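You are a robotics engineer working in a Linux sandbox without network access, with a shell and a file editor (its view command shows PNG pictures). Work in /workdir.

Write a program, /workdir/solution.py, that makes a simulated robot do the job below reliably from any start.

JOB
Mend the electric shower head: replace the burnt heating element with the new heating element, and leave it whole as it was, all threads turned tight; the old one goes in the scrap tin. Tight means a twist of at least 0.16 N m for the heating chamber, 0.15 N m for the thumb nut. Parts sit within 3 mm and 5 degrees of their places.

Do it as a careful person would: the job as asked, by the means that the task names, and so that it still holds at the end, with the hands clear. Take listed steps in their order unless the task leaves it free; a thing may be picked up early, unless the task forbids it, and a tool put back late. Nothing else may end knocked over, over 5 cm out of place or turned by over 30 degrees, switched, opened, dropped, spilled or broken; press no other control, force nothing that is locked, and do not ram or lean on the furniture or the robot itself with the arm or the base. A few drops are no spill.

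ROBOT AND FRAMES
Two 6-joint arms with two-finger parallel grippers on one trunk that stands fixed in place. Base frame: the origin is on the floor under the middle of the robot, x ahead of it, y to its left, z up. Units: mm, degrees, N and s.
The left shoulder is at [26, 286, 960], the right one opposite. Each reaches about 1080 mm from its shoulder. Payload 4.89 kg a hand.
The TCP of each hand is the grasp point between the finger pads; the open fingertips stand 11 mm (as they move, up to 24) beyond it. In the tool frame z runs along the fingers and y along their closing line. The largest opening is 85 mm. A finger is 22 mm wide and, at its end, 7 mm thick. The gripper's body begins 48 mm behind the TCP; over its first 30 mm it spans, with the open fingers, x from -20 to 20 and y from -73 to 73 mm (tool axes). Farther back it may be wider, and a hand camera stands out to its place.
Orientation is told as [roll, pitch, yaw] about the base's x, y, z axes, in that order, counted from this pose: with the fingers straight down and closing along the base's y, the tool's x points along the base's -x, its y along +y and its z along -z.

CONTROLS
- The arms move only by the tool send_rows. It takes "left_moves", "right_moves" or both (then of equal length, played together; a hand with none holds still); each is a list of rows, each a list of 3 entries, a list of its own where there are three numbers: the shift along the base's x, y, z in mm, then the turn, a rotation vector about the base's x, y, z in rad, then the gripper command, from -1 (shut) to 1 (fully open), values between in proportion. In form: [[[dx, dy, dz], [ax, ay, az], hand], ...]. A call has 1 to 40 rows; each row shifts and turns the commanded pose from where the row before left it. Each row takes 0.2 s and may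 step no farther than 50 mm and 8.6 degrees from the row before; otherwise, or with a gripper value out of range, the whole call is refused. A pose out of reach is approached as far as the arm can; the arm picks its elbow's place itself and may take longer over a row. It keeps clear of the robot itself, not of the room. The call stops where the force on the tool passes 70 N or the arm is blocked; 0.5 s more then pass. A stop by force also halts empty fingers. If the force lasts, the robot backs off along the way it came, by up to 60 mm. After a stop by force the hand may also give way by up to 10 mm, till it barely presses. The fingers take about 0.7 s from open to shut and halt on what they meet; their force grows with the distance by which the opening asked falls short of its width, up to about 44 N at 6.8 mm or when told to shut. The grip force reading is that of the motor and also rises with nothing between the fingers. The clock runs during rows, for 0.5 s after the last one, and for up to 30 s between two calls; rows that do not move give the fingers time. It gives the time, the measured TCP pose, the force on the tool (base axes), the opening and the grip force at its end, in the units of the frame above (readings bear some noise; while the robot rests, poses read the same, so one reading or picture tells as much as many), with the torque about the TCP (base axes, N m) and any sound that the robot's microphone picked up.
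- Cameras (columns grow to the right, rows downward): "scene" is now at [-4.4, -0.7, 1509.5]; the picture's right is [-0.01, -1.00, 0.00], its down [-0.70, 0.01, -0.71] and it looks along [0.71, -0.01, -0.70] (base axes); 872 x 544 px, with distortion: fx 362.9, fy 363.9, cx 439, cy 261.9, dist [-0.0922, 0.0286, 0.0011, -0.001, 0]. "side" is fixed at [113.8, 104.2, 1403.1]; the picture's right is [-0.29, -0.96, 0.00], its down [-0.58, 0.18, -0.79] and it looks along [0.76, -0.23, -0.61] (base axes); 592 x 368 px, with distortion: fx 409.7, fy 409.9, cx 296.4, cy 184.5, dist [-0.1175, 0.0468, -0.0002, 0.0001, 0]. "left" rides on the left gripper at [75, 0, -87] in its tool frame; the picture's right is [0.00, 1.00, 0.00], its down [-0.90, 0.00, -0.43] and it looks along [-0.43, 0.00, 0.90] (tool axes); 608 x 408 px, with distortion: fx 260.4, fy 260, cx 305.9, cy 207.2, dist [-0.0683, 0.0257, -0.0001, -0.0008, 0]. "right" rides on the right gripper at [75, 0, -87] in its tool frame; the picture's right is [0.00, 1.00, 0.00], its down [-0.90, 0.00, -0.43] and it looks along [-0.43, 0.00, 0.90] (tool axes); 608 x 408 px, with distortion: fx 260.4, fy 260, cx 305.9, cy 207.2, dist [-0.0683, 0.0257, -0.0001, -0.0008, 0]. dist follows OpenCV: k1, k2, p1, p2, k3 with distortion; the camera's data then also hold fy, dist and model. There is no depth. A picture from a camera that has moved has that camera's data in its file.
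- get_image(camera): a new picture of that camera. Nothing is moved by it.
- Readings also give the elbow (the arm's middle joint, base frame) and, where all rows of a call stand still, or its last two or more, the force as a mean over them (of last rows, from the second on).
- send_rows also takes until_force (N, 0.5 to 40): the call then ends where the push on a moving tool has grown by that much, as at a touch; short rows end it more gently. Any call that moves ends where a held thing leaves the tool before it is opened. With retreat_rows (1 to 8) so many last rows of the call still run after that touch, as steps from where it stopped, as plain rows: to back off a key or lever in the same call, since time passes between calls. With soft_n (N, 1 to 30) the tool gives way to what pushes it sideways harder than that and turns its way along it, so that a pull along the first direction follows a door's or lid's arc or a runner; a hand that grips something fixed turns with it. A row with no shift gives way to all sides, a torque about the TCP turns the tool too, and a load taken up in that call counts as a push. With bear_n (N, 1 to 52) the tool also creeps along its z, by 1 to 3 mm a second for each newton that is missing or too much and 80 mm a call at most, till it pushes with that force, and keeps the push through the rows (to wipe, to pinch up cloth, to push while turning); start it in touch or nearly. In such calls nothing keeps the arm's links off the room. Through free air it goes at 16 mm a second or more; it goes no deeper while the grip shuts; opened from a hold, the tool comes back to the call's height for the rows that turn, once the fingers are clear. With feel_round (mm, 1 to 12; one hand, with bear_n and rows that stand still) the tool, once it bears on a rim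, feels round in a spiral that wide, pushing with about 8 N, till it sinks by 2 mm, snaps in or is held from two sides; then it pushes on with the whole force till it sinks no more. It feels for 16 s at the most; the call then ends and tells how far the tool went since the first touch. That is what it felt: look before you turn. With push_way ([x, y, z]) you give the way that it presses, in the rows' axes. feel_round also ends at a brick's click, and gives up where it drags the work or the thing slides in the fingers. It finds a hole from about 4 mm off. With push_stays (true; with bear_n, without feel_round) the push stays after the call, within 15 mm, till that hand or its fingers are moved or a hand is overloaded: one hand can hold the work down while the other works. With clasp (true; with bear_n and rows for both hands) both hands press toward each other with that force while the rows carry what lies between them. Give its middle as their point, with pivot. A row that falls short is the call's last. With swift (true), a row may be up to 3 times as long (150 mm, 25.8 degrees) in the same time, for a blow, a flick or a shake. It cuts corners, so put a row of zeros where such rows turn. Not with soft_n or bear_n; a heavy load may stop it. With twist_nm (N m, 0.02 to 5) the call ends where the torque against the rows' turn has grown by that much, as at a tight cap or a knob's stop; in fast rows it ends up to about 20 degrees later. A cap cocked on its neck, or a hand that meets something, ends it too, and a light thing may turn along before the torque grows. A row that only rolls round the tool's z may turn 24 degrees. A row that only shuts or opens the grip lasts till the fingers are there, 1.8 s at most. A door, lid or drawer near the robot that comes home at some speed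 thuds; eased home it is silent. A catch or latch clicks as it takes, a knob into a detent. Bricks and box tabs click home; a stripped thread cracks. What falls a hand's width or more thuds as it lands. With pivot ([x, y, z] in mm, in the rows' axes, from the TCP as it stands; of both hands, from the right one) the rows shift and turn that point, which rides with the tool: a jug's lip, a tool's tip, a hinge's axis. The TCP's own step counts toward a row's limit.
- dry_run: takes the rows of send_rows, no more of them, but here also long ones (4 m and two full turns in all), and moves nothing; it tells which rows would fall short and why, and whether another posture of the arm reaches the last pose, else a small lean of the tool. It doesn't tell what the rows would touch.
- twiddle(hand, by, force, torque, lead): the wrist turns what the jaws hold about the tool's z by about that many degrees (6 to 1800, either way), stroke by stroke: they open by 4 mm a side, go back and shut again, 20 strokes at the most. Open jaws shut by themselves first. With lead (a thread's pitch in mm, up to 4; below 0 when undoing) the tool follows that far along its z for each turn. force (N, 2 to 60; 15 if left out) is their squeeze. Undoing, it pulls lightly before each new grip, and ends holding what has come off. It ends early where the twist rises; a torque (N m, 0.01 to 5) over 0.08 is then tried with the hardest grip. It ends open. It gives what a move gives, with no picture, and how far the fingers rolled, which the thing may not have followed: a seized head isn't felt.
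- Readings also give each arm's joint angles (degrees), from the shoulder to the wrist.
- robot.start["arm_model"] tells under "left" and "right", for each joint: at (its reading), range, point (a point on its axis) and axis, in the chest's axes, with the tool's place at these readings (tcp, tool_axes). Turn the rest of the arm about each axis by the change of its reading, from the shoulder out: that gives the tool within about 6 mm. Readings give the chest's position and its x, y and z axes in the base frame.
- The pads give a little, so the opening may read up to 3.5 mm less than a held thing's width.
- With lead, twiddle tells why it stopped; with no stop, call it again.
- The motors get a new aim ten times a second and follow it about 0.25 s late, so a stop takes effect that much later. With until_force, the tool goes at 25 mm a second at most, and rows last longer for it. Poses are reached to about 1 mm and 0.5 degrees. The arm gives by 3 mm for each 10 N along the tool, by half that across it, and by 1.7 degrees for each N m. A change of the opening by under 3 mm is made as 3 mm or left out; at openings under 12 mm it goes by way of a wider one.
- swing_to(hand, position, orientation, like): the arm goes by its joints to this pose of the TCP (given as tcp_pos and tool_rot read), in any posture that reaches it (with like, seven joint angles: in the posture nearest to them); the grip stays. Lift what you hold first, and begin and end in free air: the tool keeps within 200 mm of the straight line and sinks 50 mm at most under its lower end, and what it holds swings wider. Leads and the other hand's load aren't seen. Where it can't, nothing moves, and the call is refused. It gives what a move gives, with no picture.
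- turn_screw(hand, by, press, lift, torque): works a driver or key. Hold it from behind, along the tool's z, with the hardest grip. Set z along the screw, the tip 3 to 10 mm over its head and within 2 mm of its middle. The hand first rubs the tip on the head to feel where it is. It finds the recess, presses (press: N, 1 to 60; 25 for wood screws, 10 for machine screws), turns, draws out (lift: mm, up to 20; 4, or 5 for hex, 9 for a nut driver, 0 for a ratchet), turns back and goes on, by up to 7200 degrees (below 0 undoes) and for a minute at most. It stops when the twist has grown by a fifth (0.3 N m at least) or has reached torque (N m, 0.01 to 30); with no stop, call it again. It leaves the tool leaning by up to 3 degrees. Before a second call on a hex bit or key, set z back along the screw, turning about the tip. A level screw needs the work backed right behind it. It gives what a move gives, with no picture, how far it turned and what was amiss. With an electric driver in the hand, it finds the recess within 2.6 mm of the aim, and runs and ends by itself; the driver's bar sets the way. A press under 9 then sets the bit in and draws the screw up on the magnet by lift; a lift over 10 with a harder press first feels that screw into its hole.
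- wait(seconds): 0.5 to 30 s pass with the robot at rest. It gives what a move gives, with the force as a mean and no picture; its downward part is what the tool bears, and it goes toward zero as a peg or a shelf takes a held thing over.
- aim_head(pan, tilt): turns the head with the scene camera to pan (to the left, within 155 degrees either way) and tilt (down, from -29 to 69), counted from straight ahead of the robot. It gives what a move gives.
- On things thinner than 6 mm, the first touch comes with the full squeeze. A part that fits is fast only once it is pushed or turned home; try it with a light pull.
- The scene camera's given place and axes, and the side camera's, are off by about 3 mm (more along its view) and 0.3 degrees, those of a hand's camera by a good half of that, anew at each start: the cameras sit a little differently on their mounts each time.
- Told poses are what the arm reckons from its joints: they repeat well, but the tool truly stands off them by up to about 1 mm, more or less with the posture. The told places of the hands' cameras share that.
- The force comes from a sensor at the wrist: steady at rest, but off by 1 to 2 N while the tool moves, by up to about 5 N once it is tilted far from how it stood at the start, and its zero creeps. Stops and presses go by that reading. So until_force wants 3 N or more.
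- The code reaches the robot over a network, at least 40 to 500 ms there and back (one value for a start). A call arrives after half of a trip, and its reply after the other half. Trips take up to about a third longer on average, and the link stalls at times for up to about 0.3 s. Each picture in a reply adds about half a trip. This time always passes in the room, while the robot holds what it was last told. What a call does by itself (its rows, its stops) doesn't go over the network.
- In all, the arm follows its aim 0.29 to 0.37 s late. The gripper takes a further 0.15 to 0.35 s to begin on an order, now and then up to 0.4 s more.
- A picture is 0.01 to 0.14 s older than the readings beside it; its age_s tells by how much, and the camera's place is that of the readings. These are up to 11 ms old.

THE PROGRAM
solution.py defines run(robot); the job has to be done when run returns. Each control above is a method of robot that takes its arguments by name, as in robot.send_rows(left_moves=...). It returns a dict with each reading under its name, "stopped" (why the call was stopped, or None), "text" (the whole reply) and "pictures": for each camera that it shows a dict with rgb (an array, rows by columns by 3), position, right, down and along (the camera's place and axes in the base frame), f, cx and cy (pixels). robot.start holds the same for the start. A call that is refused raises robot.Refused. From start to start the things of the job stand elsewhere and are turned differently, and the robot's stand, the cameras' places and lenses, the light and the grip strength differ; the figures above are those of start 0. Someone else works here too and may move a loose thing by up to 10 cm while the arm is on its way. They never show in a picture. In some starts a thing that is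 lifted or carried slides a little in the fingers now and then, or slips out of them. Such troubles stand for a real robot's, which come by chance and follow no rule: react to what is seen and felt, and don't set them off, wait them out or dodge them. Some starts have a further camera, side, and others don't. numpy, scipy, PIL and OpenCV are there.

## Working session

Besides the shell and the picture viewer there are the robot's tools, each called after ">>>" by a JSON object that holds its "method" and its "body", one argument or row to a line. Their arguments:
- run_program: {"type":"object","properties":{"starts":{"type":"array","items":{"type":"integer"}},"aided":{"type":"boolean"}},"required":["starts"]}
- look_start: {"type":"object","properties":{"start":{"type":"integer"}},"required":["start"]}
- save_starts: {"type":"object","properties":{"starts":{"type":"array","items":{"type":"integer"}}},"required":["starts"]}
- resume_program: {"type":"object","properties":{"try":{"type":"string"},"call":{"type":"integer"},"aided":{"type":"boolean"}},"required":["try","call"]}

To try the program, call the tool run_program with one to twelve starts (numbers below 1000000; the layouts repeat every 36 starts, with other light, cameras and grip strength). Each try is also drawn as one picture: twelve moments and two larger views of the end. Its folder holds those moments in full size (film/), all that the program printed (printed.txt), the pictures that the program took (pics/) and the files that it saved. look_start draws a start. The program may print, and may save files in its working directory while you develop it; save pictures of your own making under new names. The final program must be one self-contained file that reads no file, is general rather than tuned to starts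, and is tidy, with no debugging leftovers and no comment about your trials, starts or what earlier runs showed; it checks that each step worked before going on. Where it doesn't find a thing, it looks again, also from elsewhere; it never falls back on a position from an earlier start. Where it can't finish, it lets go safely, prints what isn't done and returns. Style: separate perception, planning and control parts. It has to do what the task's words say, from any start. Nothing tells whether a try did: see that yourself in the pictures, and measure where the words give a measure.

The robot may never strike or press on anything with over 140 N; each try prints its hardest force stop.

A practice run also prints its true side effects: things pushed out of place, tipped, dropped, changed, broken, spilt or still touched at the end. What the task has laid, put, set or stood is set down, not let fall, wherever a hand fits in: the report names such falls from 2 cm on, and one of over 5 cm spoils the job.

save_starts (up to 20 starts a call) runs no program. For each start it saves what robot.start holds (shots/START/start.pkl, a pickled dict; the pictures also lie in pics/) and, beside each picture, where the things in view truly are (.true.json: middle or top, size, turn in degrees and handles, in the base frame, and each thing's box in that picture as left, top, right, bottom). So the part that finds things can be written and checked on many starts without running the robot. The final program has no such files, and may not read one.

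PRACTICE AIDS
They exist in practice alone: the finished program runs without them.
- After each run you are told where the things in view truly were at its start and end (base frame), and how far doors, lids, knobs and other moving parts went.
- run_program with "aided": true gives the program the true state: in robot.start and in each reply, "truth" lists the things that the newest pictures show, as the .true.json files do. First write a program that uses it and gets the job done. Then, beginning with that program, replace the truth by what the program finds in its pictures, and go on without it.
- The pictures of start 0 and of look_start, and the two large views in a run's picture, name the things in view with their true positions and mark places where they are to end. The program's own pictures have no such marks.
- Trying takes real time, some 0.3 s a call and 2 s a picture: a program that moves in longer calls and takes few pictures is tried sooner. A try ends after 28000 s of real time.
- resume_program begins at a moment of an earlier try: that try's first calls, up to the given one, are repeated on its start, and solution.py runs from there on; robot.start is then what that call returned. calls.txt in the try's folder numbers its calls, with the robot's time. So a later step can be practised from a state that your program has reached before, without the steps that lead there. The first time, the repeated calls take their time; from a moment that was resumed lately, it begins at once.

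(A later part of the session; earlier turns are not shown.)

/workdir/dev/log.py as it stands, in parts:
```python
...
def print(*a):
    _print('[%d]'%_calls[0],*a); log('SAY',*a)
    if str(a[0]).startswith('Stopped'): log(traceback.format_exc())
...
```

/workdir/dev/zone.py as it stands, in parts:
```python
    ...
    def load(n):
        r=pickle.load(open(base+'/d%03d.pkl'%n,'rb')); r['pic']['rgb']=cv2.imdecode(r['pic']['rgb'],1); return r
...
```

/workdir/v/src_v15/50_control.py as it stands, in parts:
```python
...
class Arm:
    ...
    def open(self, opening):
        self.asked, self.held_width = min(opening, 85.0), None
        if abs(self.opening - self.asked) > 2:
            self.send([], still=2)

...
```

>>> {"method": "run_program", "body": {
  "starts": [900,901,902,903,904,905,906,907,908,909,910,911]
}}

```text
start 900: the program ran to its end; ended at 766 s after 376 calls; force stops 0; side effects: none; picture: runs/045_start900/film.png
truly, at the start (base frame, mm): shower body middle [801.0, -66.0, 765.0], turned -20.0 degrees; spray face middle [816.0, -72.0, 814.0], turned -20.0 degrees; seal ring middle [816.0, -72.0, 842.0], turned -20.0 degrees; new heating element middle [588.0, 112.0, 775.0], turned -54.0 degrees; thumb nut middle [816.0, -72.0, 853.0], turned -20.0 degrees; scrap tin top [987.0, -240.0, 744.0], turned -42.0 degrees; spares block middle [588.0, 112.0, 750.0], turned -54.0 degrees; woven napkin middle [570.0, 460.0, 768.0], its own corners [[625.0, 475.0, 765.0], [527.0, 453.0, 740.0], [583.0, 377.0, 740.0], [668.0, 491.0, 740.0]], 23% lying open; leaflet middle [973.0, 134.0, 873.0], turned -51.0 degrees
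truly, at the end (base frame, mm): shower body middle [802.0, -65.0, 765.0], turned -20.0 degrees; spray face middle [818.0, -71.0, 814.0], turned -30.0 degrees; seal ring middle [818.0, -70.0, 842.0], turned -35.0 degrees; new heating element middle [818.0, -71.0, 780.0], turned -19.0 degrees; heating chamber middle [818.0, -71.0, 804.0], turned -76.0 degrees; thumb nut middle [818.0, -71.0, 853.0], turned 111.0 degrees; burnt heating element middle [948.0, -218.0, 756.0], turned 137.0 degrees; scrap tin top [987.0, -240.0, 744.0], turned -42.0 degrees; leaflet middle [973.0, 134.0, 873.0], turned -51.0 degrees; scrap tin middle [987.0, -240.0, 756.0], turned -42.0 degrees; woven napkin middle [570.0, 460.0, 768.0], its own corners [[625.0, 475.0, 765.0], [527.0, 453.0, 740.0], [583.0, 377.0, 740.0], [668.0, 491.0, 740.0]], 23% lying open; spares block middle [588.0, 112.0, 750.0], turned -55.0 degrees

start 901: the program ran to its end; ended at 837 s after 373 calls; force stops 0; side effects: none; picture: runs/045_start901/film.png
truly, at the start (base frame, mm): shower body middle [652.0, -88.0, 765.0], turned 8.0 degrees; spray face middle [668.0, -86.0, 814.0], turned 8.0 degrees; seal ring middle [668.0, -86.0, 842.0], turned 8.0 degrees; new heating element middle [618.0, 138.0, 775.0], turned -52.0 degrees; thumb nut middle [668.0, -86.0, 853.0], turned 8.0 degrees; scrap tin top [990.0, -245.0, 744.0], turned -53.0 degrees; spares block middle [618.0, 138.0, 750.0], turned -52.0 degrees
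truly, at the end (base frame, mm): shower body middle [652.0, -89.0, 765.0], turned 7.0 degrees; spray face middle [669.0, -86.0, 814.0], turned 3.0 degrees; seal ring middle [668.0, -86.0, 842.0], turned -7.0 degrees; new heating element middle [668.0, -87.0, 780.0], turned 9.0 degrees; heating chamber middle [668.0, -87.0, 804.0], turned 4.0 degrees; thumb nut middle [668.0, -87.0, 853.0], turned -138.0 degrees; burnt heating element middle [962.0, -214.0, 756.0], turned 120.0 degrees; scrap tin top [990.0, -245.0, 744.0], turned -53.0 degrees; woven napkin middle [570.0, 460.0, 768.0], its own corners [[625.0, 475.0, 765.0], [527.0, 453.0, 740.0], [583.0, 377.0, 740.0], [668.0, 491.0, 740.0]], 23% lying open; spares block middle [618.0, 138.0, 750.0], turned -52.0 degrees; scrap tin middle [990.0, -245.0, 756.0], turned -53.0 degrees; leaflet middle [984.0, 160.0, 873.0], turned -27.0 degrees

start 902: the program ran to its end; ended at 795 s after 390 calls; force stops 0; side effects: none; picture: runs/045_start902/film.png
truly, at the start (base frame, mm): shower body middle [835.0, -119.0, 765.0], turned -113.0 degrees; spray face middle [828.0, -134.0, 814.0], turned -113.0 degrees; seal ring middle [828.0, -134.0, 842.0], turned -113.0 degrees; new heating element middle [655.0, 90.0, 775.0], turned -64.0 degrees; thumb nut middle [828.0, -134.0, 853.0], turned -113.0 degrees; scrap tin top [1018.0, -255.0, 744.0], turned -67.0 degrees; spares block middle [655.0, 90.0, 750.0], turned -64.0 degrees; woven napkin middle [605.0, 425.0, 768.0], its own corners [[661.0, 440.0, 765.0], [562.0, 417.0, 740.0], [618.0, 342.0, 740.0], [703.0, 456.0, 740.0]], 23% lying open; leaflet middle [1005.0, 100.0, 873.0], turned -50.0 degrees
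truly, at the end (base frame, mm): shower body middle [818.0, -118.0, 765.0], turned -114.0 degrees; spray face middle [811.0, -133.0, 814.0], turned -121.0 degrees; seal ring middle [811.0, -133.0, 842.0], turned -126.0 degrees; new heating element middle [811.0, -133.0, 780.0], turned -112.0 degrees; heating chamber middle [811.0, -133.0, 804.0], turned 17.0 degrees; thumb nut middle [811.0, -133.0, 853.0], turned 13.0 degrees; burnt heating element middle [1006.0, -247.0, 757.0], turned 97.0 degrees; scrap tin top [1018.0, -255.0, 744.0], turned -67.0 degrees; scrap tin middle [1018.0, -255.0, 756.0], turned -67.0 degrees; leaflet middle [1005.0, 100.0, 873.0], turned -50.0 degrees; spares block middle [655.0, 90.0, 750.0], turned -64.0 degrees; woven napkin middle [605.0, 425.0, 768.0], its own corners [[661.0, 440.0, 765.0], [562.0, 417.0, 740.0], [618.0, 342.0, 740.0], [703.0, 456.0, 740.0]], 23% lying open

start 903: the program ran to its end; ended at 851 s after 382 calls; force stops 0; side effects: none; picture: runs/045_start903/film.png
truly, at the start (base frame, mm): shower body middle [524.0, -545.0, 765.0], turned -33.0 degrees; spray face middle [537.0, -554.0, 814.0], turned -33.0 degrees; seal ring middle [537.0, -554.0, 842.0], turned -33.0 degrees; new heating element middle [555.0, -237.0, 775.0], turned -107.0 degrees; thumb nut middle [537.0, -554.0, 853.0], turned -33.0 degrees; scrap tin top [590.0, -760.0, 744.0], turned -94.0 degrees; woven napkin middle [778.0, 23.0, 768.0], its own corners [[828.0, -6.0, 765.0], [743.0, 48.0, 740.0], [729.0, -45.0, 740.0], [869.0, -25.0, 740.0]], 23% lying open; spares block middle [555.0, -237.0, 750.0], turned -107.0 degrees; scrap tin middle [590.0, -760.0, 756.0], turned -94.0 degrees
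truly, at the end (base frame, mm): shower body middle [524.0, -545.0, 765.0], turned -33.0 degrees; spray face middle [537.0, -555.0, 814.0], turned -43.0 degrees; seal ring middle [538.0, -553.0, 842.0], turned -51.0 degrees; new heating element middle [537.0, -554.0, 780.0], turned -35.0 degrees; heating chamber middle [537.0, -554.0, 804.0], turned 97.0 degrees; thumb nut middle [537.0, -554.0, 853.0], turned 178.0 degrees; burnt heating element middle [592.0, -741.0, 756.0], turned 69.0 degrees; scrap tin top [590.0, -760.0, 744.0], turned -94.0 degrees; scrap tin middle [590.0, -760.0, 756.0], turned -94.0 degrees; leaflet middle [855.0, -507.0, 873.0], turned -87.0 degrees; spares block middle [555.0, -237.0, 750.0], turned -107.0 degrees

start 904: the program ran to its end; ended at 778 s after 385 calls; force stops 0; side effects: none; picture: runs/045_start904/film.png
truly, at the start (base frame, mm): shower body middle [799.0, -221.0, 765.0], turned -8.0 degrees; spray face middle [815.0, -224.0, 814.0], turned -8.0 degrees; seal ring middle [815.0, -224.0, 842.0], turned -8.0 degrees; new heating element middle [635.0, 5.0, 775.0], turned -59.0 degrees; thumb nut middle [815.0, -224.0, 853.0], turned -8.0 degrees; scrap tin top [1047.0, -321.0, 744.0], turned -44.0 degrees; spares block middle [635.0, 5.0, 750.0], turned -59.0 degrees; woven napkin middle [605.0, 354.0, 768.0], its own corners [[661.0, 369.0, 765.0], [562.0, 347.0, 740.0], [618.0, 271.0, 740.0], [703.0, 385.0, 740.0]], 23% lying open
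truly, at the end (base frame, mm): shower body middle [800.0, -225.0, 765.0], turned -2.0 degrees; spray face middle [816.0, -226.0, 814.0], turned -12.0 degrees; seal ring middle [816.0, -225.0, 842.0], turned -16.0 degrees; new heating element middle [817.0, -226.0, 780.0], turned -1.0 degrees; heating chamber middle [817.0, -226.0, 804.0], turned -19.0 degrees; thumb nut middle [817.0, -226.0, 853.0], turned 124.0 degrees; burnt heating element middle [1027.0, -315.0, 757.0], turned -51.0 degrees; scrap tin top [1047.0, -321.0, 744.0], turned -44.0 degrees; scrap tin middle [1047.0, -321.0, 756.0], turned -44.0 degrees; woven napkin middle [605.0, 354.0, 768.0], its own corners [[661.0, 369.0, 765.0], [562.0, 347.0, 740.0], [618.0, 271.0, 740.0], [703.0, 385.0, 740.0]], 23% lying open; leaflet middle [1017.0, 43.0, 873.0], turned -41.0 degrees; spares block middle [636.0, 5.0, 750.0], turned -59.0 degrees

start 905: the program ran to its end; ended at 748 s after 376 calls; force stops 0; side effects: none; picture: runs/045_start905/film.png
truly, at the start (base frame, mm): shower body middle [767.0, -66.0, 765.0], turned -83.0 degrees; spray face middle [769.0, -82.0, 814.0], turned -83.0 degrees; seal ring middle [769.0, -82.0, 842.0], turned -83.0 degrees; new heating element middle [648.0, 136.0, 775.0], turned -56.0 degrees; thumb nut middle [769.0, -82.0, 853.0], turned -83.0 degrees; scrap tin top [1016.0, -200.0, 744.0], turned -20.0 degrees; spares block middle [648.0, 136.0, 750.0], turned -56.0 degrees; woven napkin middle [605.0, 496.0, 768.0], its own corners [[661.0, 510.0, 765.0], [562.0, 488.0, 740.0], [618.0, 413.0, 740.0], [703.0, 526.0, 740.0]], 23% lying open
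truly, at the end (base frame, mm): shower body middle [770.0, -66.0, 765.0], turned -84.0 degrees; spray face middle [772.0, -83.0, 814.0], turned -94.0 degrees; seal ring middle [772.0, -83.0, 842.0], turned -97.0 degrees; new heating element middle [772.0, -83.0, 780.0], turned -83.0 degrees; heating chamber middle [772.0, -83.0, 804.0], turned -17.0 degrees; thumb nut middle [772.0, -83.0, 853.0], turned -132.0 degrees; burnt heating element middle [1035.0, -214.0, 756.0], turned -26.0 degrees; scrap tin top [1016.0, -200.0, 744.0], turned -20.0 degrees; spares block middle [648.0, 136.0, 750.0], turned -56.0 degrees; scrap tin middle [1016.0, -200.0, 756.0], turned -20.0 degrees; woven napkin middle [605.0, 496.0, 768.0], its own corners [[661.0, 510.0, 765.0], [562.0, 488.0, 740.0], [618.0, 413.0, 740.0], [703.0, 526.0, 740.0]], 23% lying open; leaflet middle [1021.0, 181.0, 873.0], turned -58.0 degrees

start 906: the program ran to its end; ended at 988 s after 411 calls; force stops 0; side effects: none; picture: runs/045_start906/film.png
truly, at the start (base frame, mm): shower body middle [757.0, -24.0, 765.0], turned 24.0 degrees; spray face middle [772.0, -17.0, 814.0], turned 24.0 degrees; seal ring middle [772.0, -17.0, 842.0], turned 24.0 degrees; new heating element middle [623.0, 121.0, 775.0], turned -63.0 degrees; thumb nut middle [772.0, -17.0, 853.0], turned 24.0 degrees; scrap tin top [989.0, -231.0, 744.0], turned -66.0 degrees; spares block middle [623.0, 121.0, 750.0], turned -63.0 degrees; woven napkin middle [570.0, 460.0, 768.0], its own corners [[625.0, 475.0, 765.0], [527.0, 453.0, 740.0], [583.0, 377.0, 740.0], [668.0, 491.0, 740.0]], 23% lying open
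truly, at the end (base frame, mm): shower body middle [758.0, -26.0, 765.0], turned 23.0 degrees; spray face middle [772.0, -20.0, 814.0], turned 12.0 degrees; seal ring middle [773.0, -19.0, 842.0], turned 4.0 degrees; new heating element middle [773.0, -19.0, 780.0], turned -156.0 degrees; heating chamber middle [773.0, -19.0, 804.0], turned -155.0 degrees; thumb nut middle [773.0, -19.0, 853.0], turned 146.0 degrees; burnt heating element middle [971.0, -209.0, 757.0], turned -73.0 degrees; scrap tin top [989.0, -231.0, 744.0], turned -66.0 degrees; spares block middle [623.0, 121.0, 750.0], turned -63.0 degrees; leaflet middle [993.0, 155.0, 873.0], turned -50.0 degrees; woven napkin middle [570.0, 460.0, 768.0], its own corners [[625.0, 475.0, 765.0], [527.0, 453.0, 740.0], [583.0, 377.0, 740.0], [668.0, 491.0, 740.0]], 23% lying open; scrap tin middle [989.0, -231.0, 756.0], turned -66.0 degrees

start 907: the program ran to its end; ended at 809 s after 386 calls; force stops 0; side effects: none; picture: runs/045_start907/film.png
truly, at the start (base frame, mm): shower body middle [841.0, -91.0, 765.0], turned -37.0 degrees; spray face middle [855.0, -101.0, 814.0], turned -37.0 degrees; seal ring middle [855.0, -101.0, 842.0], turned -37.0 degrees; new heating element middle [633.0, 120.0, 775.0], turned -43.0 degrees; thumb nut middle [855.0, -101.0, 853.0], turned -37.0 degrees; scrap tin top [1020.0, -236.0, 744.0], turned -61.0 degrees; spares block middle [633.0, 120.0, 750.0], turned -43.0 degrees; woven napkin middle [570.0, 460.0, 768.0], its own corners [[625.0, 475.0, 765.0], [527.0, 453.0, 740.0], [583.0, 377.0, 740.0], [668.0, 491.0, 740.0]], 23% lying open
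truly, at the end (base frame, mm): shower body middle [844.0, -89.0, 765.0], turned -43.0 degrees; spray face middle [856.0, -101.0, 814.0], turned -54.0 degrees; seal ring middle [856.0, -101.0, 842.0], turned -55.0 degrees; new heating element middle [856.0, -101.0, 780.0], turned -42.0 degrees; heating chamber middle [856.0, -101.0, 804.0], turned 14.0 degrees; thumb nut middle [856.0, -101.0, 853.0], turned -85.0 degrees; burnt heating element middle [994.0, -210.0, 757.0], turned -64.0 degrees; scrap tin top [1020.0, -236.0, 744.0], turned -61.0 degrees; leaflet middle [983.0, 113.0, 873.0], turned -43.0 degrees; scrap tin middle [1020.0, -236.0, 756.0], turned -61.0 degrees; woven napkin middle [570.0, 460.0, 768.0], its own corners [[625.0, 475.0, 765.0], [527.0, 453.0, 740.0], [583.0, 377.0, 740.0], [668.0, 491.0, 740.0]], 23% lying open; spares block middle [633.0, 119.0, 750.0], turned -43.0 degrees

start 908: the program ran to its end; ended at 811 s after 379 calls; force stops 0; side effects: none; picture: runs/045_start908/film.png
truly, at the start (base frame, mm): shower body middle [682.0, -105.0, 765.0], turned -104.0 degrees; spray face middle [678.0, -121.0, 814.0], turned -104.0 degrees; seal ring middle [678.0, -121.0, 842.0], turned -104.0 degrees; new heating element middle [625.0, 110.0, 775.0], turned -51.0 degrees; thumb nut middle [678.0, -121.0, 853.0], turned -104.0 degrees; scrap tin top [1011.0, -229.0, 744.0], turned -29.0 degrees; spares block middle [625.0, 110.0, 750.0], turned -51.0 degrees; woven napkin middle [570.0, 460.0, 768.0], its own corners [[625.0, 475.0, 765.0], [527.0, 453.0, 740.0], [583.0, 377.0, 740.0], [668.0, 491.0, 740.0]], 23% lying open
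truly, at the end (base frame, mm): shower body middle [680.0, -105.0, 765.0], turned -104.0 degrees; spray face middle [676.0, -120.0, 814.0], turned -110.0 degrees; seal ring middle [676.0, -121.0, 842.0], turned -112.0 degrees; new heating element middle [676.0, -121.0, 780.0], turned -105.0 degrees; heating chamber middle [676.0, -121.0, 804.0], turned -12.0 degrees; thumb nut middle [676.0, -121.0, 853.0], turned 45.0 degrees; burnt heating element middle [1001.0, -221.0, 757.0], turned 129.0 degrees; scrap tin top [1011.0, -230.0, 744.0], turned -29.0 degrees; spares block middle [625.0, 109.0, 750.0], turned -51.0 degrees; woven napkin middle [570.0, 460.0, 768.0], its own corners [[625.0, 475.0, 765.0], [527.0, 453.0, 740.0], [583.0, 377.0, 740.0], [668.0, 491.0, 740.0]], 23% lying open; scrap tin middle [1011.0, -230.0, 756.0], turned -29.0 degrees; leaflet middle [993.0, 129.0, 873.0], turned -46.0 degrees

start 909: the program ran to its end; ended at 827 s after 398 calls; force stops 0; side effects: none; picture: runs/045_start909/film.png
truly, at the start (base frame, mm): shower body middle [746.0, -14.0, 765.0], turned -50.0 degrees; spray face middle [757.0, -26.0, 814.0], turned -50.0 degrees; seal ring middle [757.0, -26.0, 842.0], turned -50.0 degrees; new heating element middle [626.0, 198.0, 775.0], turned -27.0 degrees; thumb nut middle [757.0, -26.0, 853.0], turned -50.0 degrees; scrap tin top [1012.0, -142.0, 744.0], turned -78.0 degrees; spares block middle [626.0, 198.0, 750.0], turned -27.0 degrees
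truly, at the end (base frame, mm): shower body middle [748.0, -14.0, 765.0], turned -51.0 degrees; spray face middle [759.0, -27.0, 814.0], turned -63.0 degrees; seal ring middle [758.0, -27.0, 842.0], turned -69.0 degrees; new heating element middle [758.0, -27.0, 780.0], turned -50.0 degrees; heating chamber middle [758.0, -27.0, 804.0], turned -92.0 degrees; thumb nut middle [758.0, -27.0, 853.0], turned 143.0 degrees; burnt heating element middle [998.0, -142.0, 757.0], turned -76.0 degrees; scrap tin top [1012.0, -142.0, 744.0], turned -78.0 degrees; spares block middle [626.0, 198.0, 750.0], turned -27.0 degrees; scrap tin middle [1012.0, -142.0, 756.0], turned -78.0 degrees; woven napkin middle [570.0, 531.0, 768.0], its own corners [[625.0, 546.0, 765.0], [527.0, 523.0, 740.0], [583.0, 448.0, 740.0], [668.0, 562.0, 740.0]], 23% lying open; leaflet middle [986.0, 222.0, 873.0], turned -45.0 degrees
Setback: the thumb nut was not where it had been.

start 910: the program ran to its end; ended at 844 s after 369 calls; force stops 0; side effects: none; picture: runs/045_start910/film.png
truly, at the start (base frame, mm): shower body middle [744.0, -82.0, 765.0], turned -1.0 degrees; spray face middle [760.0, -82.0, 814.0], turned -1.0 degrees; seal ring middle [760.0, -82.0, 842.0], turned -1.0 degrees; new heating element middle [655.0, 77.0, 775.0], turned -29.0 degrees; thumb nut middle [760.0, -82.0, 853.0], turned -1.0 degrees; scrap tin top [1023.0, -250.0, 744.0], turned -31.0 degrees; spares block middle [655.0, 77.0, 750.0], turned -29.0 degrees; woven napkin middle [605.0, 425.0, 768.0], its own corners [[661.0, 440.0, 765.0], [562.0, 417.0, 740.0], [618.0, 342.0, 740.0], [703.0, 456.0, 740.0]], 23% lying open
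truly, at the end (base frame, mm): shower body middle [744.0, -84.0, 765.0], turned -1.0 degrees; spray face middle [760.0, -84.0, 814.0], turned -13.0 degrees; seal ring middle [761.0, -84.0, 842.0], turned -12.0 degrees; new heating element middle [761.0, -85.0, 780.0], turned 1.0 degrees; heating chamber middle [761.0, -85.0, 804.0], turned 10.0 degrees; thumb nut middle [761.0, -85.0, 853.0], turned 113.0 degrees; burnt heating element middle [989.0, -227.0, 756.0], turned 142.0 degrees; scrap tin top [1022.0, -251.0, 744.0], turned -31.0 degrees; spares block middle [655.0, 77.0, 750.0], turned -29.0 degrees; woven napkin middle [605.0, 425.0, 768.0], its own corners [[661.0, 440.0, 765.0], [562.0, 417.0, 740.0], [618.0, 342.0, 740.0], [703.0, 456.0, 740.0]], 23% lying open; leaflet middle [1032.0, 107.0, 873.0], turned -42.0 degrees; scrap tin middle [1022.0, -251.0, 756.0], turned -31.0 degrees

start 911: the program ran to its end; ended at 765 s after 381 calls; force stops 0; side effects: none; picture: runs/045_start911/film.png
truly, at the start (base frame, mm): shower body middle [785.0, -100.0, 765.0], turned -23.0 degrees; spray face middle [800.0, -107.0, 814.0], turned -23.0 degrees; seal ring middle [800.0, -107.0, 842.0], turned -23.0 degrees; new heating element middle [619.0, 100.0, 775.0], turned -56.0 degrees; thumb nut middle [800.0, -107.0, 853.0], turned -23.0 degrees; scrap tin top [1001.0, -241.0, 744.0], turned -52.0 degrees; spares block middle [619.0, 100.0, 750.0], turned -56.0 degrees; woven napkin middle [570.0, 460.0, 768.0], its own corners [[625.0, 475.0, 765.0], [527.0, 453.0, 740.0], [583.0, 377.0, 740.0], [668.0, 491.0, 740.0]], 23% lying open
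truly, at the end (base frame, mm): shower body middle [784.0, -101.0, 765.0], turned -24.0 degrees; spray face middle [799.0, -108.0, 814.0], turned -34.0 degrees; seal ring middle [798.0, -108.0, 842.0], turned -31.0 degrees; new heating element middle [799.0, -108.0, 780.0], turned -22.0 degrees; heating chamber middle [799.0, -108.0, 804.0], turned -49.0 degrees; thumb nut middle [799.0, -108.0, 853.0], turned 119.0 degrees; burnt heating element middle [972.0, -209.0, 756.0], turned 125.0 degrees; scrap tin top [1000.0, -241.0, 744.0], turned -52.0 degrees; scrap tin middle [1000.0, -241.0, 756.0], turned -52.0 degrees; woven napkin middle [570.0, 460.0, 768.0], its own corners [[625.0, 475.0, 765.0], [527.0, 453.0, 740.0], [583.0, 377.0, 740.0], [668.0, 491.0, 740.0]], 23% lying open; leaflet middle [1008.0, 136.0, 873.0], turned -44.0 degrees; spares block middle [619.0, 100.0, 750.0], turned -56.0 degrees
```

```bash
cd /workdir; cat runs/045_start909/printed.txt; cat > /tmp/yaws.py <<'E'
import pickle,glob,sys,numpy as np
w=lambda a:(a+180)%360-180
for d in sorted(glob.glob('runs/0[34]*')):
    fs=sorted(glob.glob(d+'/d*.pkl'))
    if len(fs)<40: continue
    last=pickle.load(open(fs[-1],'rb'))
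    if not last['truth'] or 'nut:put_on' not in last['where']: continue
    out=[]
    for f in fs[-14:]:
        r=pickle.load(open(f,'rb')); t=r['truth']
        if 'leave_fitted' in r['where'] and 'shower body' in t:
            b=t['shower body']['yaw']
            out.append(r['where'].split(':')[0]+' '+' '.join('%s%+d'%(n[:2],w(t[n]['yaw']-b)) for n in ('sieve disc','spray face','seal ring') if n in t and n in r['fitted']))
    print(d[5:],' | '.join(out))
E
python3 /tmp/yaws.py | tail -40
```

```text
Setback: the thumb nut was not where it had been.
038_start721 chamber  | disc si+1 | face sp+1 | ring sp+1 se+1 | nut sp-7 se-11
038_start722 chamber  | disc si+1 | face sp+0 | ring sp+0 se-10 | nut sp-9 se-23
038_start723 chamber  | disc si+0 | face sp+0 | ring sp+0 se+2 | nut sp-9 se-11
038_start726 chamber  | disc si+1 | face sp+1 | ring sp+1 se+3 | nut sp-6 se-7
038_start730 chamber  | disc si+9 | face sp+1 | ring sp+1 se+10 | nut sp-9 se-4 | nut sp-9 se-4
038_start734 chamber  | disc si-5 | face sp-4 | ring sp-4 se-6 | nut sp-16 se-21
038_start736 disc si+0 | face sp+0 | ring sp-1 se-18 | nut sp-7 se-28
038_start740 disc si+178 | face sp+0 | ring sp+1 se-21 | nut sp-5 se-28
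038_start741 chamber  | disc si+0 | face sp+1 | ring sp+1 se+1 | nut sp-8 se-11
038_start747 chamber  | disc si+2 | face sp+2 | ring sp+2 se+3 | nut sp-13 se-15
038_start753 chamber  | disc si+1 | face sp+4 | ring sp+4 se-6 | nut sp-4 se-17
038_start754 chamber  | disc si+0 | face sp+0 | ring sp+0 se-1 | nut sp-11 se-15
```

View /workdir/runs/045_start909/film.png

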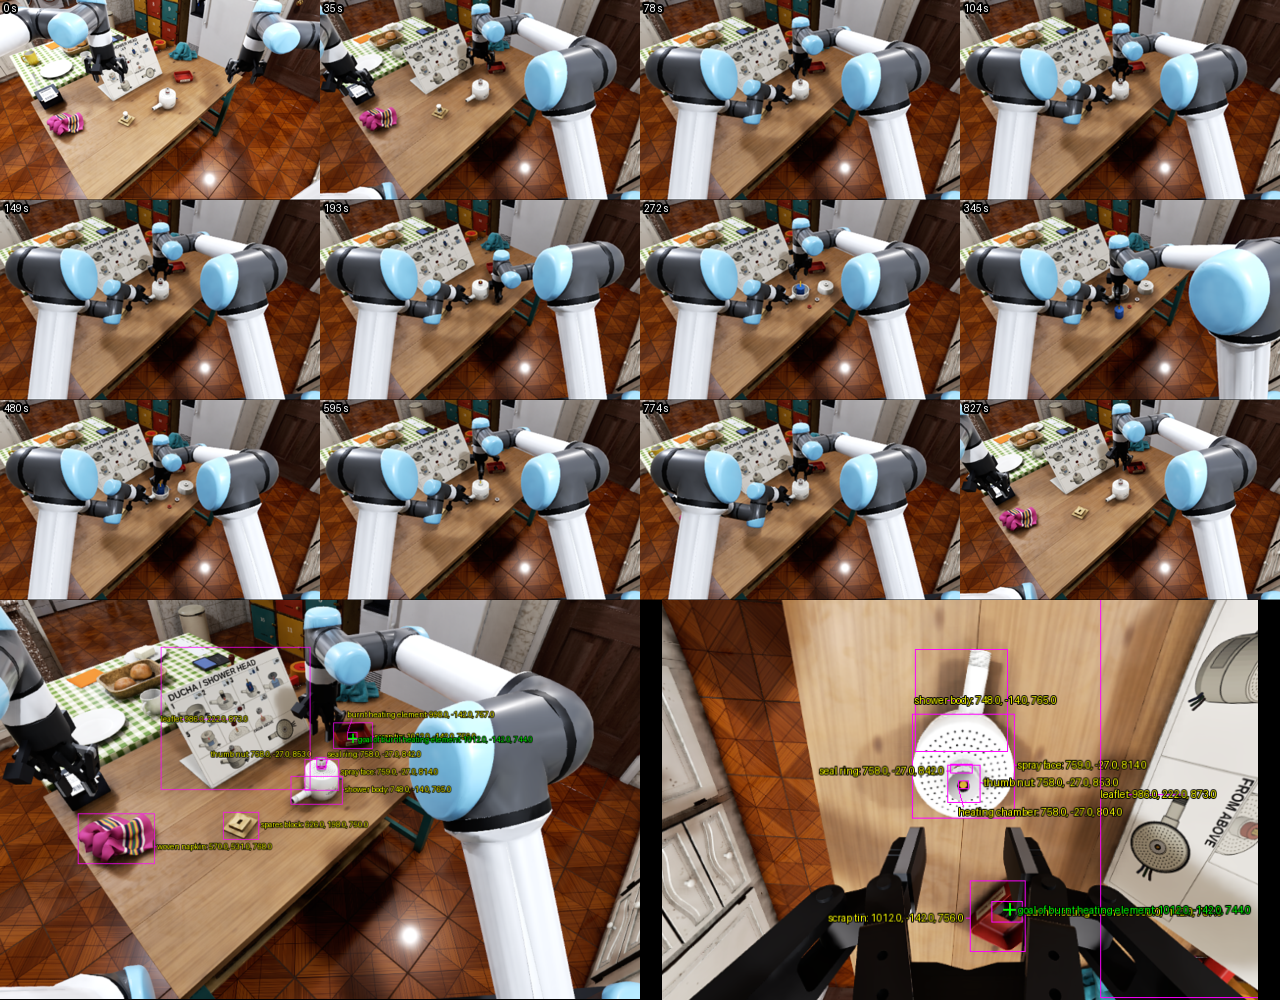

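```bash
cd /workdir; cat src/45_plan.py
```

```text
def gaps_to_posts(centres, radii, posts):
    """For each pose, the least gap between its balls and some upright cylinders, or AMPLE if it is wider."""
    gaps, spans = np.full(len(centres), AMPLE), radii[:, None] + AMPLE
    lows, highs = centres.min(0, initial=np.inf) - spans, centres.max(0, initial=-np.inf) + spans
    for ball, radius, low, high in zip(centres.swapaxes(0, 1), radii, lows, highs):
        in_span = (posts[:, :2] + posts[:, 2:3] > low[:2]) & (posts[:, :2] - posts[:, 2:3] < high[:2])
        near = posts[in_span.all(1) & (posts[:, 3] > low[2])]
        if len(near):
            aside, above = cdist(ball[:, :2], near[:, :2]) - near[:, 2], ball[:, 2:] - near[:, 3]
            gap = np.where((aside > 0) & (above > 0), np.sqrt(aside ** 2 + above ** 2), np.maximum(aside, above))
            gaps = np.minimum(gaps, gap.min(1) - radius)
    return gaps


def gaps_to_balls(centres, radii, other_centres, other_radii):
    """For each pose, the least gap between its balls and some others."""
    gaps = cdist(centres.reshape(-1, 3), other_centres.reshape(-1, 3)).reshape(*centres.shape[:2], -1)
    return (gaps - radii[:, None] - other_radii).min((1, 2))


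def unpacked(poses):
    return np.array([pose.position for pose in poses]), np.array([pose.axes for pose in poses])


def way_up(grasp, pose, yaw):
    """The tool's poses, with some yaw, as it lifts a part from a pose."""
    return [grasp.around(pose.raised(lift), yaw) for lift in LIFTS]


def stand_off(hold, share=1.0):
    """A pose on the left hand's line of approach to the pipe. At its far end, the hand is higher than the head."""
    return hold.advanced(-90 * share).raised(60 * share)


class Planner:
    """Chooses poses and ways that an arm reaches, and that keep it clear of the things and of the other arm."""
    ARM_GAP = 8.0       # wanted between the two arms on top of what is wanted between an arm and a thing

    def __init__(self, layout, arms):
        self.layout, self.left, self.right = layout, arms["left"], arms["right"]
        self.tried_places = []

    def outward(self, xy):
        """The way from the right shoulder to a place."""
        return bearing(xy - self.right.model.shoulder[:2])

    def in_reach(self, xy, height):
        """Whether the upright right hand gets so high over a place."""
        return bool(self.right.model.reaches(at(xy, TABLE_Z + height), tool_axes(self.outward(xy)))[0])

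    def within_reach(self, xy, height):
        """The nearest place to another over which the upright right hand gets so high."""
        return self.right.model.drawn_in(Pose.upright(xy, TABLE_Z + height, self.outward(xy))).position[:2]

    def gaps(self, arm, poses, opening, grasp=None, but=(), spare=AT_EASE):
        """The room round the arm, and round what it holds, in each pose; far below zero if out of reach."""
        positions, axes = unpacked(poses)
        gaps = np.full(len(poses), -999.0)
        good = arm.model.reaches(positions, axes, spare)
        if good.any():
            centres, radii = arm.model.balls(positions[good], axes[good], opening, grasp)
            other = self.left if arm is self.right else self.right
            gaps[good] = np.min([gaps_to_posts(centres, radii, self.layout.obstacles(but)),
                                 gaps_to_balls(centres, radii, *other.balls()) - self.ARM_GAP,
                                 (centres[..., 2] - radii)[:, radii >= LINK_RADIUS].min(1) - TABLE_Z], 0)
        return gaps

    def ways(self, arm, goal, grasp):
        """Ways to a pose, as their corners, the lowest first. A long way leads over all that can be shifted."""
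        start = arm.pose
        if distance(start.position, goal.position) < 25:
            yield [goal]
        over_all = TABLE_Z + self.layout.tallest + HEADROOM + (grasp.foot[2] if grasp else finger_reach(0))
        for z in np.arange(over_all, TABLE_Z + 380, 20.0):
            up, over = start.at_least(z), goal.at_least(z)
            for between in ([], [Pose(up.position, goal.axes)], [Pose(over.position, start.axes)]):
                yield [arm.model.drawn_in(corner) for corner in (up, *between, over)] + [goal]

    def route(self, arm, goal, grasp=None, wanted=14.0):
        """Corners of a way through free air to a pose, or None."""
        start = arm.pose
        at_start, at_goal = self.gaps(arm, [start, goal], arm.opening, grasp, spare=IN_PASSING)
        for least in (wanted, wanted / 3) if at_goal > 0 else ():
            for corners in self.ways(arm, goal, grasp):
                poses = [pose for a, b in zip([start] + corners, corners) for pose in arm.model.glide(a, b, 12.0)]
                from_ends = cdist([pose.position for pose in poses], [start.position, goal.position])
                needed = np.minimum((0.1 * from_ends + (max(at_start, -30), at_goal)).min(1) - 1, least)
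                if np.all(self.gaps(arm, poses, arm.opening, grasp, spare=IN_PASSING) >= needed):
                    return corners
        return None

    def best_yaw(self, poses_at, opening, grasp=None, but=(), yaws=None, prefer=None):
        """The right hand's yaw, near a preferred one, for which poses_at(yaw) leave room; and that room."""
        prefer = self.right.pose.yaw if prefer is None else prefer
        yaws = prefer + np.arange(-180.0, 180.0, 15.0) if yaws is None else np.asarray(yaws, float)
        poses = [pose for yaw in yaws for pose in poses_at(yaw)]
        gaps = self.gaps(self.right, poses, opening, grasp, but).reshape(len(yaws), -1).min(1)
        best = np.argmax(np.minimum(gaps, 16.0) - np.abs(wrap(yaws - prefer)) / 45.0)
        return float(yaws[best]), float(gaps[best])

    def way_to_take(self, part, spot, prefer):
        """The grasp and the yaw to take a part with, and the room that they leave. Upright fingers are preferred."""
        pose = self.layout.pose_of(part)
        if spot.tilt == LYING:
            leans = (RING_LEAN, 90.0, -90.0, 60.0, 120.0, -120.0) if part in RINGS else (60.0, -60.0, 78.0, -78.0)
            options = [(lean, [pose.yaw + 180 * (lean < 0)]) for lean in leans]
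        elif spot.tilt == UPSIDE_DOWN:
            options = [(-150.0, None)]
        elif spot.base:
            options = [(0.0, [spot.yaw, spot.yaw + 180])]
        else:
            options = [(lean, None) for lean in (0.0, 15.0, 25.0, 35.0)]

        def poses_at(grasp, yaw):
            taking, *lifting = way_up(grasp, pose, yaw)
            return [taking, *(map(self.right.model.drawn_in, lifting) if spot.tilt == LYING else lifting)]

        found = []
        for lean, yaws in options:
            grasp = Grasp.planned(part, lean)
            yaw, room = self.best_yaw(partial(poses_at, grasp), self.right.opening, None, (part,), yaws, prefer)
            found.append((min(room, 16.0) - 14.0 * bool(lean) - 10.0 * grasp.lays, grasp, yaw, room))
        return max(found, key=lambda entry: entry[0])[1:]

    def can_lift(self, part, spot):
        """Whether the left arm is out of a part's way up from a spot."""
        centres, radii = self.left.balls()
        way = np.array([[*spot.xy, part.radius, TABLE_Z + CARRY_HEIGHT + part.height]])
        return gaps_to_posts(centres[None], radii, way)[0] > 10

    def turned_back(self, xy):
        """The yaw from which the upright right hand has most room to turn clockwise over a place."""
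        pose = Pose.upright(xy, TABLE_Z + STUD_TOP, self.outward(xy))
        return pose.yaw + self.right.model.wrist_angle(pose) + WRIST_RANGE

    def lookout(self, xy, side, grasp):
        """A pose from which the right hand's camera sees a place from above and from some side, or None."""
        yaw = self.outward(xy) + side
        poses = [Pose.upright(xy - back * heading(yaw), TABLE_Z + height, yaw)
                 for back in (30, 90, 150, 210) for height in (220, 280)]
        gaps = self.gaps(self.right, poses, self.right.opening, grasp)
        return next((pose for pose, gap in zip(poses, gaps) if gap > 20), None)

    def waiting_pose(self, grasp):
        """A pose of the right hand over the head."""
        xy, z = self.layout.head.xy, TABLE_Z + CARRY_HEIGHT + (grasp.foot[2] if grasp else finger_reach(0))
        yaw, _ = self.best_yaw(lambda yaw: [Pose.upright(xy, z, yaw)], self.right.opening, grasp)
        return Pose.upright(xy, z, yaw)

    def work_poses(self):
        """Poses of the right hand that span its work at the head."""
        grasp, xy = Grasp.planned(CHAMBER), self.layout.head.xy
        return [grasp.over(xy, CHAMBER.seat + lift, yaw) for lift in (0, 50, 100) for yaw in range(0, 360, 20)]

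    def hold_poses(self, right_poses, spare=AT_EASE):
        """Poses in which the left hand holds the pipe and leaves room for some of the right's, the best first."""
        head, model = self.layout.head, self.left.model
        pipe, across = at(heading(head.yaw), 0), at(heading(head.yaw + 90), 0)
        grip = head.point(PIPE_GRIP, 0, PIPE_HEIGHT)
        options = list(product(range(-12, 66, 4), range(-48, 49, 8), (0, 180)))
        poses = [Pose.upright(grip, grip[2] + 13.0, head.yaw + flip).turned(across, lean, grip).turned(pipe, roll, grip)
                 for lean, roll, flip in options]
        ways = [stand_off(pose, share) for share in (0, 0.15, 0.3, 0.5, 1) for pose in poses]
        good = np.flatnonzero(model.reaches(*unpacked(ways), spare * (1, 1, 1, 1, 1, 4)).reshape(5, -1).all(0))
        balls, radii = model.balls(*unpacked(ways), PIPE_OPENING)
        balls, posts = balls.reshape(5, len(poses), -1, 3)[:, good], self.layout.obstacles(but=("pipe",))
        right_balls, right_radii = self.right.model.balls(*unpacked(right_poses), CHAMBER.width + 16)
        right_radii = np.tile(right_radii, len(right_poses))
        to_things = np.min([gaps_to_posts(stage, radii, posts) for stage in balls], 0)
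        to_table = (balls[..., 2] - radii).min((0, 2)) - TABLE_Z
        found = []
        for index in np.flatnonzero((to_things > 4) & (to_table > 1)):
            to_right = gaps_to_balls(balls[::2, index], radii, right_balls, right_radii).min()
            lean, roll, _ = options[good[index]]
            if to_right > 8:
                room = min(to_things[index], 18) + min(to_table[index], 8) + min(to_right, 26)
                found.append((room - abs(roll) / 5 - abs(lean - 50) / 10, poses[good[index]]))
        return [pose for _, pose in sorted(found, key=lambda pair: -pair[0])]

    def can_work(self):
        """Whether both hands can do their share where the head is, also if it creeps a little."""
        return (self.in_reach(self.layout.head.xy, CARRY_HEIGHT + FACE.hang)
                and bool(self.hold_poses(self.work_poses(), 1.5 * AT_EASE)))

    def work_spot(self, arm, hold, wanted):
        """A spot near a wanted place to which a hand can bring the head from a hold, and where both hands can work."""
        layout, there = self.layout, copy(self)
        others = layout.obstacles(but=("head",))
        changes = product(grid((0, 0), 120, 120, 15).reshape(-1, 2), range(-48, 49, 12))
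        for shift, turn_by in sorted(changes, key=lambda change: np.linalg.norm(change[0]) + 1.5 * abs(change[1])):
            spot = Spot(wanted + shift, layout.head.yaw + turn_by)
            there.layout, end = replace(layout, head=spot), layout.head.carries(hold, spot)
            way_out = [stand_off(end, share) for share in (0, 0.3, 1)] if arm is self.left else [end, end.raised(40)]
            outline = spot.pose.point([(0, 0, 0), (-60, 0, 0), (PIPE_GRIP, 0, 0)])
            if (gaps_to_posts(outline[None], np.array([BODY_RADIUS, 16, 24]), others)[0] > 8
                    and layout.table.room_at(spot.xy)[0] > 60
                    and there.gaps(arm, way_out, PIPE_OPENING, but=("pipe", NUT, SEAL)).min() > 3 and there.can_work()):
                return spot
        raise Failure("there is no place at which both hands reach the shower head")

    def can_leave(self, rest):
        """Whether the right arm is out of the left one's way from the pipe to its rest."""
        left, away = self.left, stand_off(self.left.aim)
        way = left.model.glide(left.aim, away, 20.0) + left.model.glide(away, rest, 40.0)
        centres, radii = left.model.balls(*unpacked(way), PIPE_OPENING)
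        return gaps_to_balls(centres, radii, *self.right.balls()).min() > 20

    def way_to_pipe(self, right_poses):
        """The best pose to hold the pipe in, and the left hand's way to its stand-off."""
        for pose in self.hold_poses(right_poses):
            corners = self.route(self.left, stand_off(pose), wanted=35.0)
            if corners:
                return pose, corners
        raise Failure("the left hand cannot reach the shower head's pipe")

    def resting_place(self, grasp):
        """A free place near the head, not tried before and off the way to its pipe, and a yaw to set a part down in."""
        part, head = grasp.part, self.layout.head
        places = grid(head.xy, 324, 324, 12).reshape(-1, 2)
        kept_free = [(*xy, 10) for xy in self.tried_places + [head.point(along, 0, 0)[:2] for along in (120, 150, 180)]]
        posts = np.concatenate([self.layout.obstacles()[:, :3], kept_free])
        room = np.minimum((cdist(places, posts[:, :2]) - posts[:, 2]).min(1), self.layout.table.room_at(places) - 15)
        reach = np.linalg.norm(places - self.right.model.shoulder[:2], axis=1)
        cost = np.linalg.norm(places - head.xy, axis=1) + np.maximum(reach - 820, 0)

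        def poses_at(xy, yaw):
            pose = part.pose_on(grasp.spot(xy, yaw))
            again = way_up(Grasp.planned(part, RING_LEAN), pose, pose.yaw + 180) if grasp.lays else []
            return way_up(grasp, pose, yaw) + again

        for margin, wanted in ((42, 15), (30, 10), (18, 6)):
            free = np.flatnonzero(room > part.radius + margin)
            for xy in places[free[np.argsort(cost[free])]][:250]:
                if self.in_reach(xy, CARRY_HEIGHT + part.hang + 1):
                    yaw, gap = self.best_yaw(partial(poses_at, xy), part.width + 26, grasp)
                    if gap > wanted:
                        self.tried_places.append(xy)
                        return xy, yaw
        raise Failure(f"there is no free place for the {part.name}")

    def tin_pose(self, grasp):
        """A pose that lays the held element, leaning far over, on the tin's floor."""
        tin, found = self.layout.tin, []
        for lean, way, flip in product(range(20, 56, 5), range(-90, 91, 15), (0, 180)):
            outward = self.outward(tin.xy) + way
            foot = at(tin.xy + 18 * heading(outward), TABLE_Z + TIN_FLOOR + 6)
            pose = grasp.around(Pose(foot, turn(UP, outward) @ turn(LEFTWARD, -lean)), outward + flip)
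            gap = self.gaps(self.right, [pose, pose.raised(35), pose.raised(70)], grasp.part.width + 14, grasp).min()
            found.append((min(gap, 14.0) * 2 - abs(lean - 40) / 2 - abs(way) / 15 - flip / 90, gap, pose))
        _, gap, pose = max(found, key=lambda entry: entry[0])
        if gap < 1:
            raise Blocked("the scrap tin is out of reach")
        return pose
```

```bash
cd /workdir; cat src/10_base.py src/50_control.py
```

```text
"""Mend the electric shower head: swap its burnt heating element for the new one.

The left hand holds the shower head by its inlet pipe. The right hand unscrews the thumb nut, lays
the loose parts out on the table, unscrews the heating chamber, swaps the elements and builds the
head up again. Units are mm, degrees, N and N m, in the robot's base frame.

Parts of this file: geometry, the things of the job, perception, planning, control, the job.
"""
from contextlib import suppress
from copy import copy
from dataclasses import dataclass, field, replace
from functools import partial
from itertools import chain, product

import cv2
import numpy as np
from scipy import ndimage
from scipy.optimize import least_squares
from scipy.spatial.distance import cdist
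from scipy.spatial.transform import Rotation


# ======================================================================================
# Geometry
# ======================================================================================

UP = np.array([0.0, 0.0, 1.0])
LEFTWARD = np.array([0.0, 1.0, 0.0])
FINGERS_DOWN = np.diag([-1.0, 1.0, -1.0])
FINGER_WIDTH = 22.0
WRIST_RANGE = 166.0     # how far the last joint is turned either way


def turn(axis, degrees):
    """Rotation matrix about an axis."""
    axis = np.asarray(axis, float)
    return Rotation.from_rotvec(axis / np.linalg.norm(axis) * np.radians(degrees)).as_matrix()


def tool_axes(yaw, pitch=0.0, roll=0.0):
    """The tool's x, y and z axes (as columns) for an orientation as the robot tells it."""
    return Rotation.from_euler("xyz", [roll, pitch, yaw], degrees=True).as_matrix() @ FINGERS_DOWN


def heading(degrees):
    """Level unit vector (x, y)."""
    return np.array([np.cos(np.radians(degrees)), np.sin(np.radians(degrees))])


def bearing(vector):
    return float(np.degrees(np.arctan2(vector[1], vector[0])))


def wrap(degrees, period=360.0):
    return (degrees + period / 2) % period - period / 2


def at(xy, z):
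    return np.array([xy[0], xy[1], z], float)


def distance(a, b):
    """Distance as seen from above."""
    return float(np.hypot(a[0] - b[0], a[1] - b[1]))


def ring(radius, z, count=24):
    angles = np.linspace(0, 2 * np.pi, count, endpoint=False)
    return np.stack([radius * np.cos(angles), radius * np.sin(angles), np.full(count, float(z))], 1)


def grid(centre, half_x, half_y, step):
    x, y = np.meshgrid(np.arange(-half_x, half_x + 1e-6, step), np.arange(-half_y, half_y + 1e-6, step), indexing="ij")
    return np.stack([x + centre[0], y + centre[1]], -1)


def finger_reach(opening):
    """How far the fingertips stand beyond the TCP: they swing forward as they shut."""
    return float(np.sqrt(57.0 ** 2 - (opening / 2 - 5.4) ** 2) - 32.3)


@dataclass(frozen=True, eq=False)
class Pose:
    """Where the TCP is, and the tool's axes (as columns)."""
    position: np.ndarray
    axes: np.ndarray

    @classmethod
    def upright(cls, xy, z, yaw):
        return cls(at(xy, z), tool_axes(yaw))

    @property
    def yaw(self):
        return bearing(self.axes[:, 1]) - 90.0

    def point(self, local):
        return self.position + np.asarray(local, float) @ self.axes.T

    def local(self, point):
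        return (point - self.position) @ self.axes

    def carrying(self, pose):
        """A pose that is given in this one's frame."""
        return Pose(self.point(pose.position), self.axes @ pose.axes)

    def shifted(self, shift):
        return Pose(self.position + shift, self.axes)

    def raised(self, height):
        return self.shifted(UP * height)

    def at_least(self, z):
        """Raised to a level, unless it is higher."""
        return self.raised(max(z - self.position[2], 0.0))

    def advanced(self, length):
        """Shifted along the fingers."""
        return self.shifted(self.axes[:, 2] * length)

    def turned(self, axis, degrees, pivot):
        rotation = turn(axis, degrees)
        return Pose(pivot + rotation @ (self.position - pivot), rotation @ self.axes)


class Failure(Exception):
    """The job cannot be finished."""


class Setback(Exception):
    """Something was not as expected, and the step has to be tried afresh."""


class Blocked(Setback):
    """A hand did not get where it should."""



# ======================================================================================
# Control
# ======================================================================================

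class Arm:
    """Moves one arm and its fingers, and gives its readings."""
    GIVE = 0.3      # mm for each N along the tool
    SLACK = 1.3     # how far the measured pose may be from the commanded one in free air

    def __init__(self, rig, hand):
        self.rig, self.hand = rig, hand
        self.model = Kinematics(rig.readings, hand)
        self.aim, self.asked = self.pose, self.opening
        self.held_width = None
        self.idle_lift = self.idle_twist = 0.0

    def _reading(self, name):
        return self.rig.readings[f"{self.hand}_{name}"]

    @property
    def pose(self):
        return Pose(np.array(self._reading("tcp_pos"), float), tool_axes(*self._reading("tool_rot")[::-1]))

    @property
    def opening(self):
        return float(self._reading("gripper_width"))

    @property
    def lift(self):
        """The upward force on the tool."""
        return self._reading("wrist_force")[2] - self.idle_lift

    @property
    def twist(self):
        """The torque on the tool about the vertical."""
        return self._reading("ft_torque")[2] - self.idle_twist

    def tare(self):
        """Take the force and torque in free air as zero."""
        self.rest()
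        self.idle_lift, self.idle_twist = self._reading("wrist_force")[2], self._reading("ft_torque")[2]

    def balls(self):
        centres, radii = self.model.balls(self.pose.position, self.pose.axes, self.opening)
        return centres[0], radii

    def send(self, steps, still=0, **options):
        """Run steps of (shift, rotation vector), then rest for some rows. Returns why it stopped, or None."""
        fingers = float(np.clip(self.asked / 42.5 - 1, -1, 1))
        steps = list(steps) + [(np.zeros(3), np.zeros(3))] * still
        for first in range(0, len(steps), 40):
            batch = steps[first:first + 40]
            rows = [[shift.tolist(), rotation.tolist(), fingers] for shift, rotation in batch]
            reply = self.rig.call("send_rows", **{f"{self.hand}_moves": rows}, **options)
            stopped = reply["stopped"] or next((name for name in reply if "out of reach" in name), None)
            self._note(batch, stopped, options)
            if self.held_width and not self._holds(self.held_width):
                self.held_width = None
                raise Setback(f"what the {self.hand} hand held has slipped out")
            if stopped:
                return stopped
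        return None

    def _note(self, steps, stopped, options):
        """Keep track of the commanded pose, which the measured one follows only roughly."""
        start, seen = self.aim, self.pose
        for shift, rotation in steps:
            self.aim = Pose(self.aim.position + shift, Rotation.from_rotvec(rotation).as_matrix() @ self.aim.axes)
        line = self.aim.position - start.position
        if stopped and "row's line" in stopped and line.any():
            self.aim = start.shifted(line * ((seen.position - start.position) @ line) / (line @ line))
        elif stopped or not self.held_width and np.linalg.norm(seen.position - self.aim.position) > self.SLACK:
            self.aim = seen
        elif "bear_n" in options:
            self.aim = self.aim.raised(seen.position[2] - self.GIVE * options["bear_n"] - self.aim.position[2])

    def follow(self, poses, **options):
        steps = [(b.position - a.position, Rotation.from_matrix(b.axes @ a.axes.T).as_rotvec())
                 for a, b in zip([self.aim] + poses, poses)]
        return self.send(steps, **options)

    def move(self, corners, step=45.0):
        """Go through free air along straight lines, pausing at each corner."""
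        poses, here = [], self.aim
        for corner in corners:
            if np.linalg.norm(corner.position - here.position) + 100 * np.abs(corner.axes - here.axes).max() > 0.3:
                poses += ([here] if poses else []) + self.model.glide(here, corner, step)
                here = corner
        stopped = self.follow(poses)
        if not stopped and np.linalg.norm(self.pose.position - here.position) > self.SLACK:
            self.aim = self.pose
            stopped = self.follow(self.model.glide(self.aim, here, step))
        if stopped:
            raise Blocked(f"the {self.hand} hand was stopped on its way")

    def feel(self, goal, force, step=5.0):
        """Go slowly toward a pose, and tell whether something was touched on the way."""
        return bool(self.follow(self.model.glide(self.aim, goal, step), until_force=force))

    def nudge(self, height, step=1.5, still=2):
        """Raise (or lower) the commanded pose, whatever load the tool bears."""
        count = max(int(np.ceil(abs(height) / step)), 1)
        self.send([(UP * height / count, np.zeros(3))] * count, still)

    def ease(self):
        """Rise or sink till the tool hardly pushes or pulls."""
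        for _ in range(5):
            if abs(self.lift) > 2.0:
                self.nudge(1.4 * self.GIVE * self.lift, 3.0, 3)

    def untwist(self):
        """Turn till the tool hardly twists."""
        self.rest()
        for _ in range(8):
            if abs(self.twist) > 0.06:
                self.roll(1.5 * np.sign(self.twist), still=3)

    def tug(self):
        """Pull lightly at what the fingers hold, and tell whether it is fast."""
        start = self.pose.position[2]
        for _ in range(8):
            self.nudge(1.5, still=3)
            if self.lift < -3.5:
                self.ease()
                return True
            if self.pose.position[2] > start + 3.5:
                break
        return False

    def roll(self, degrees, rise=0.0, step=22.0, **options):
        """Turn the upright tool anticlockwise, as seen from above. Returns why it stopped, or None."""
        count = max(int(np.ceil(abs(degrees) / step)), 1)
        return self.send([(UP * rise / count, UP * np.radians(degrees) / count)] * count, **options)

    def roll_room(self):
        """How far the upright tool can still turn clockwise (below zero) and anticlockwise."""
        wrist = self.model.wrist_angle(self.pose)
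        return wrist - WRIST_RANGE, wrist + WRIST_RANGE

    def rest(self):
        """Stand still for a moment, so that the force readings are steady."""
        self.send([], still=3)

    def open(self, opening):
        self.asked, self.held_width = min(opening, 85.0), None
        if abs(self.opening - self.asked) > 2:
            self.send([], still=2)

    def grip(self, width, squeeze=0.0):
        """Shut the fingers, and tell whether they hold something of that width."""
        self.asked = squeeze
        self.send([], still=2)
        self.held_width = width if self._holds(width) else None
        return bool(self.held_width)

    def _holds(self, width):
        return max(width - 4.5, self.asked + 1.2) < self.opening < width + 2.5


class Rig:
    """The robot, with its latest readings, its arms and its cameras."""

    def __init__(self, robot):
        self.robot, self.readings = robot, dict(robot.start)
        self.arms = {hand: Arm(self, hand) for hand in ("left", "right")}
        self.mount = np.zeros(6)
        self.heard = ""

    def call(self, control, **arguments):
        reply = getattr(self.robot, control)(**arguments)
        self.readings.update(reply)
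        self.heard += str(reply.get("heard") or "")
        return reply

    def view(self, camera, picture):
        arms = {hand: (arm.pose, arm.opening, *arm.balls()) for hand, arm in self.arms.items()}
        view = View(picture, arms, camera if camera in arms else None)
        return view.correct(self.mount) if camera == "right" else view

    def first_views(self):
        return [self.view(camera, picture) for camera, picture in self.robot.start["pictures"].items()]

    def look(self, camera):
        return self.view(camera, self.call("get_image", camera=camera)["pictures"][camera])

    def face(self, xy):
        """Turn the scene camera toward a place on the table."""
        sight = at(xy, TABLE_Z) - self.robot.start["pictures"]["scene"]["position"]
        self.call("aim_head", pan=bearing(sight), tilt=min(bearing((np.hypot(*sight[:2]), -sight[2])), 65.0))
```

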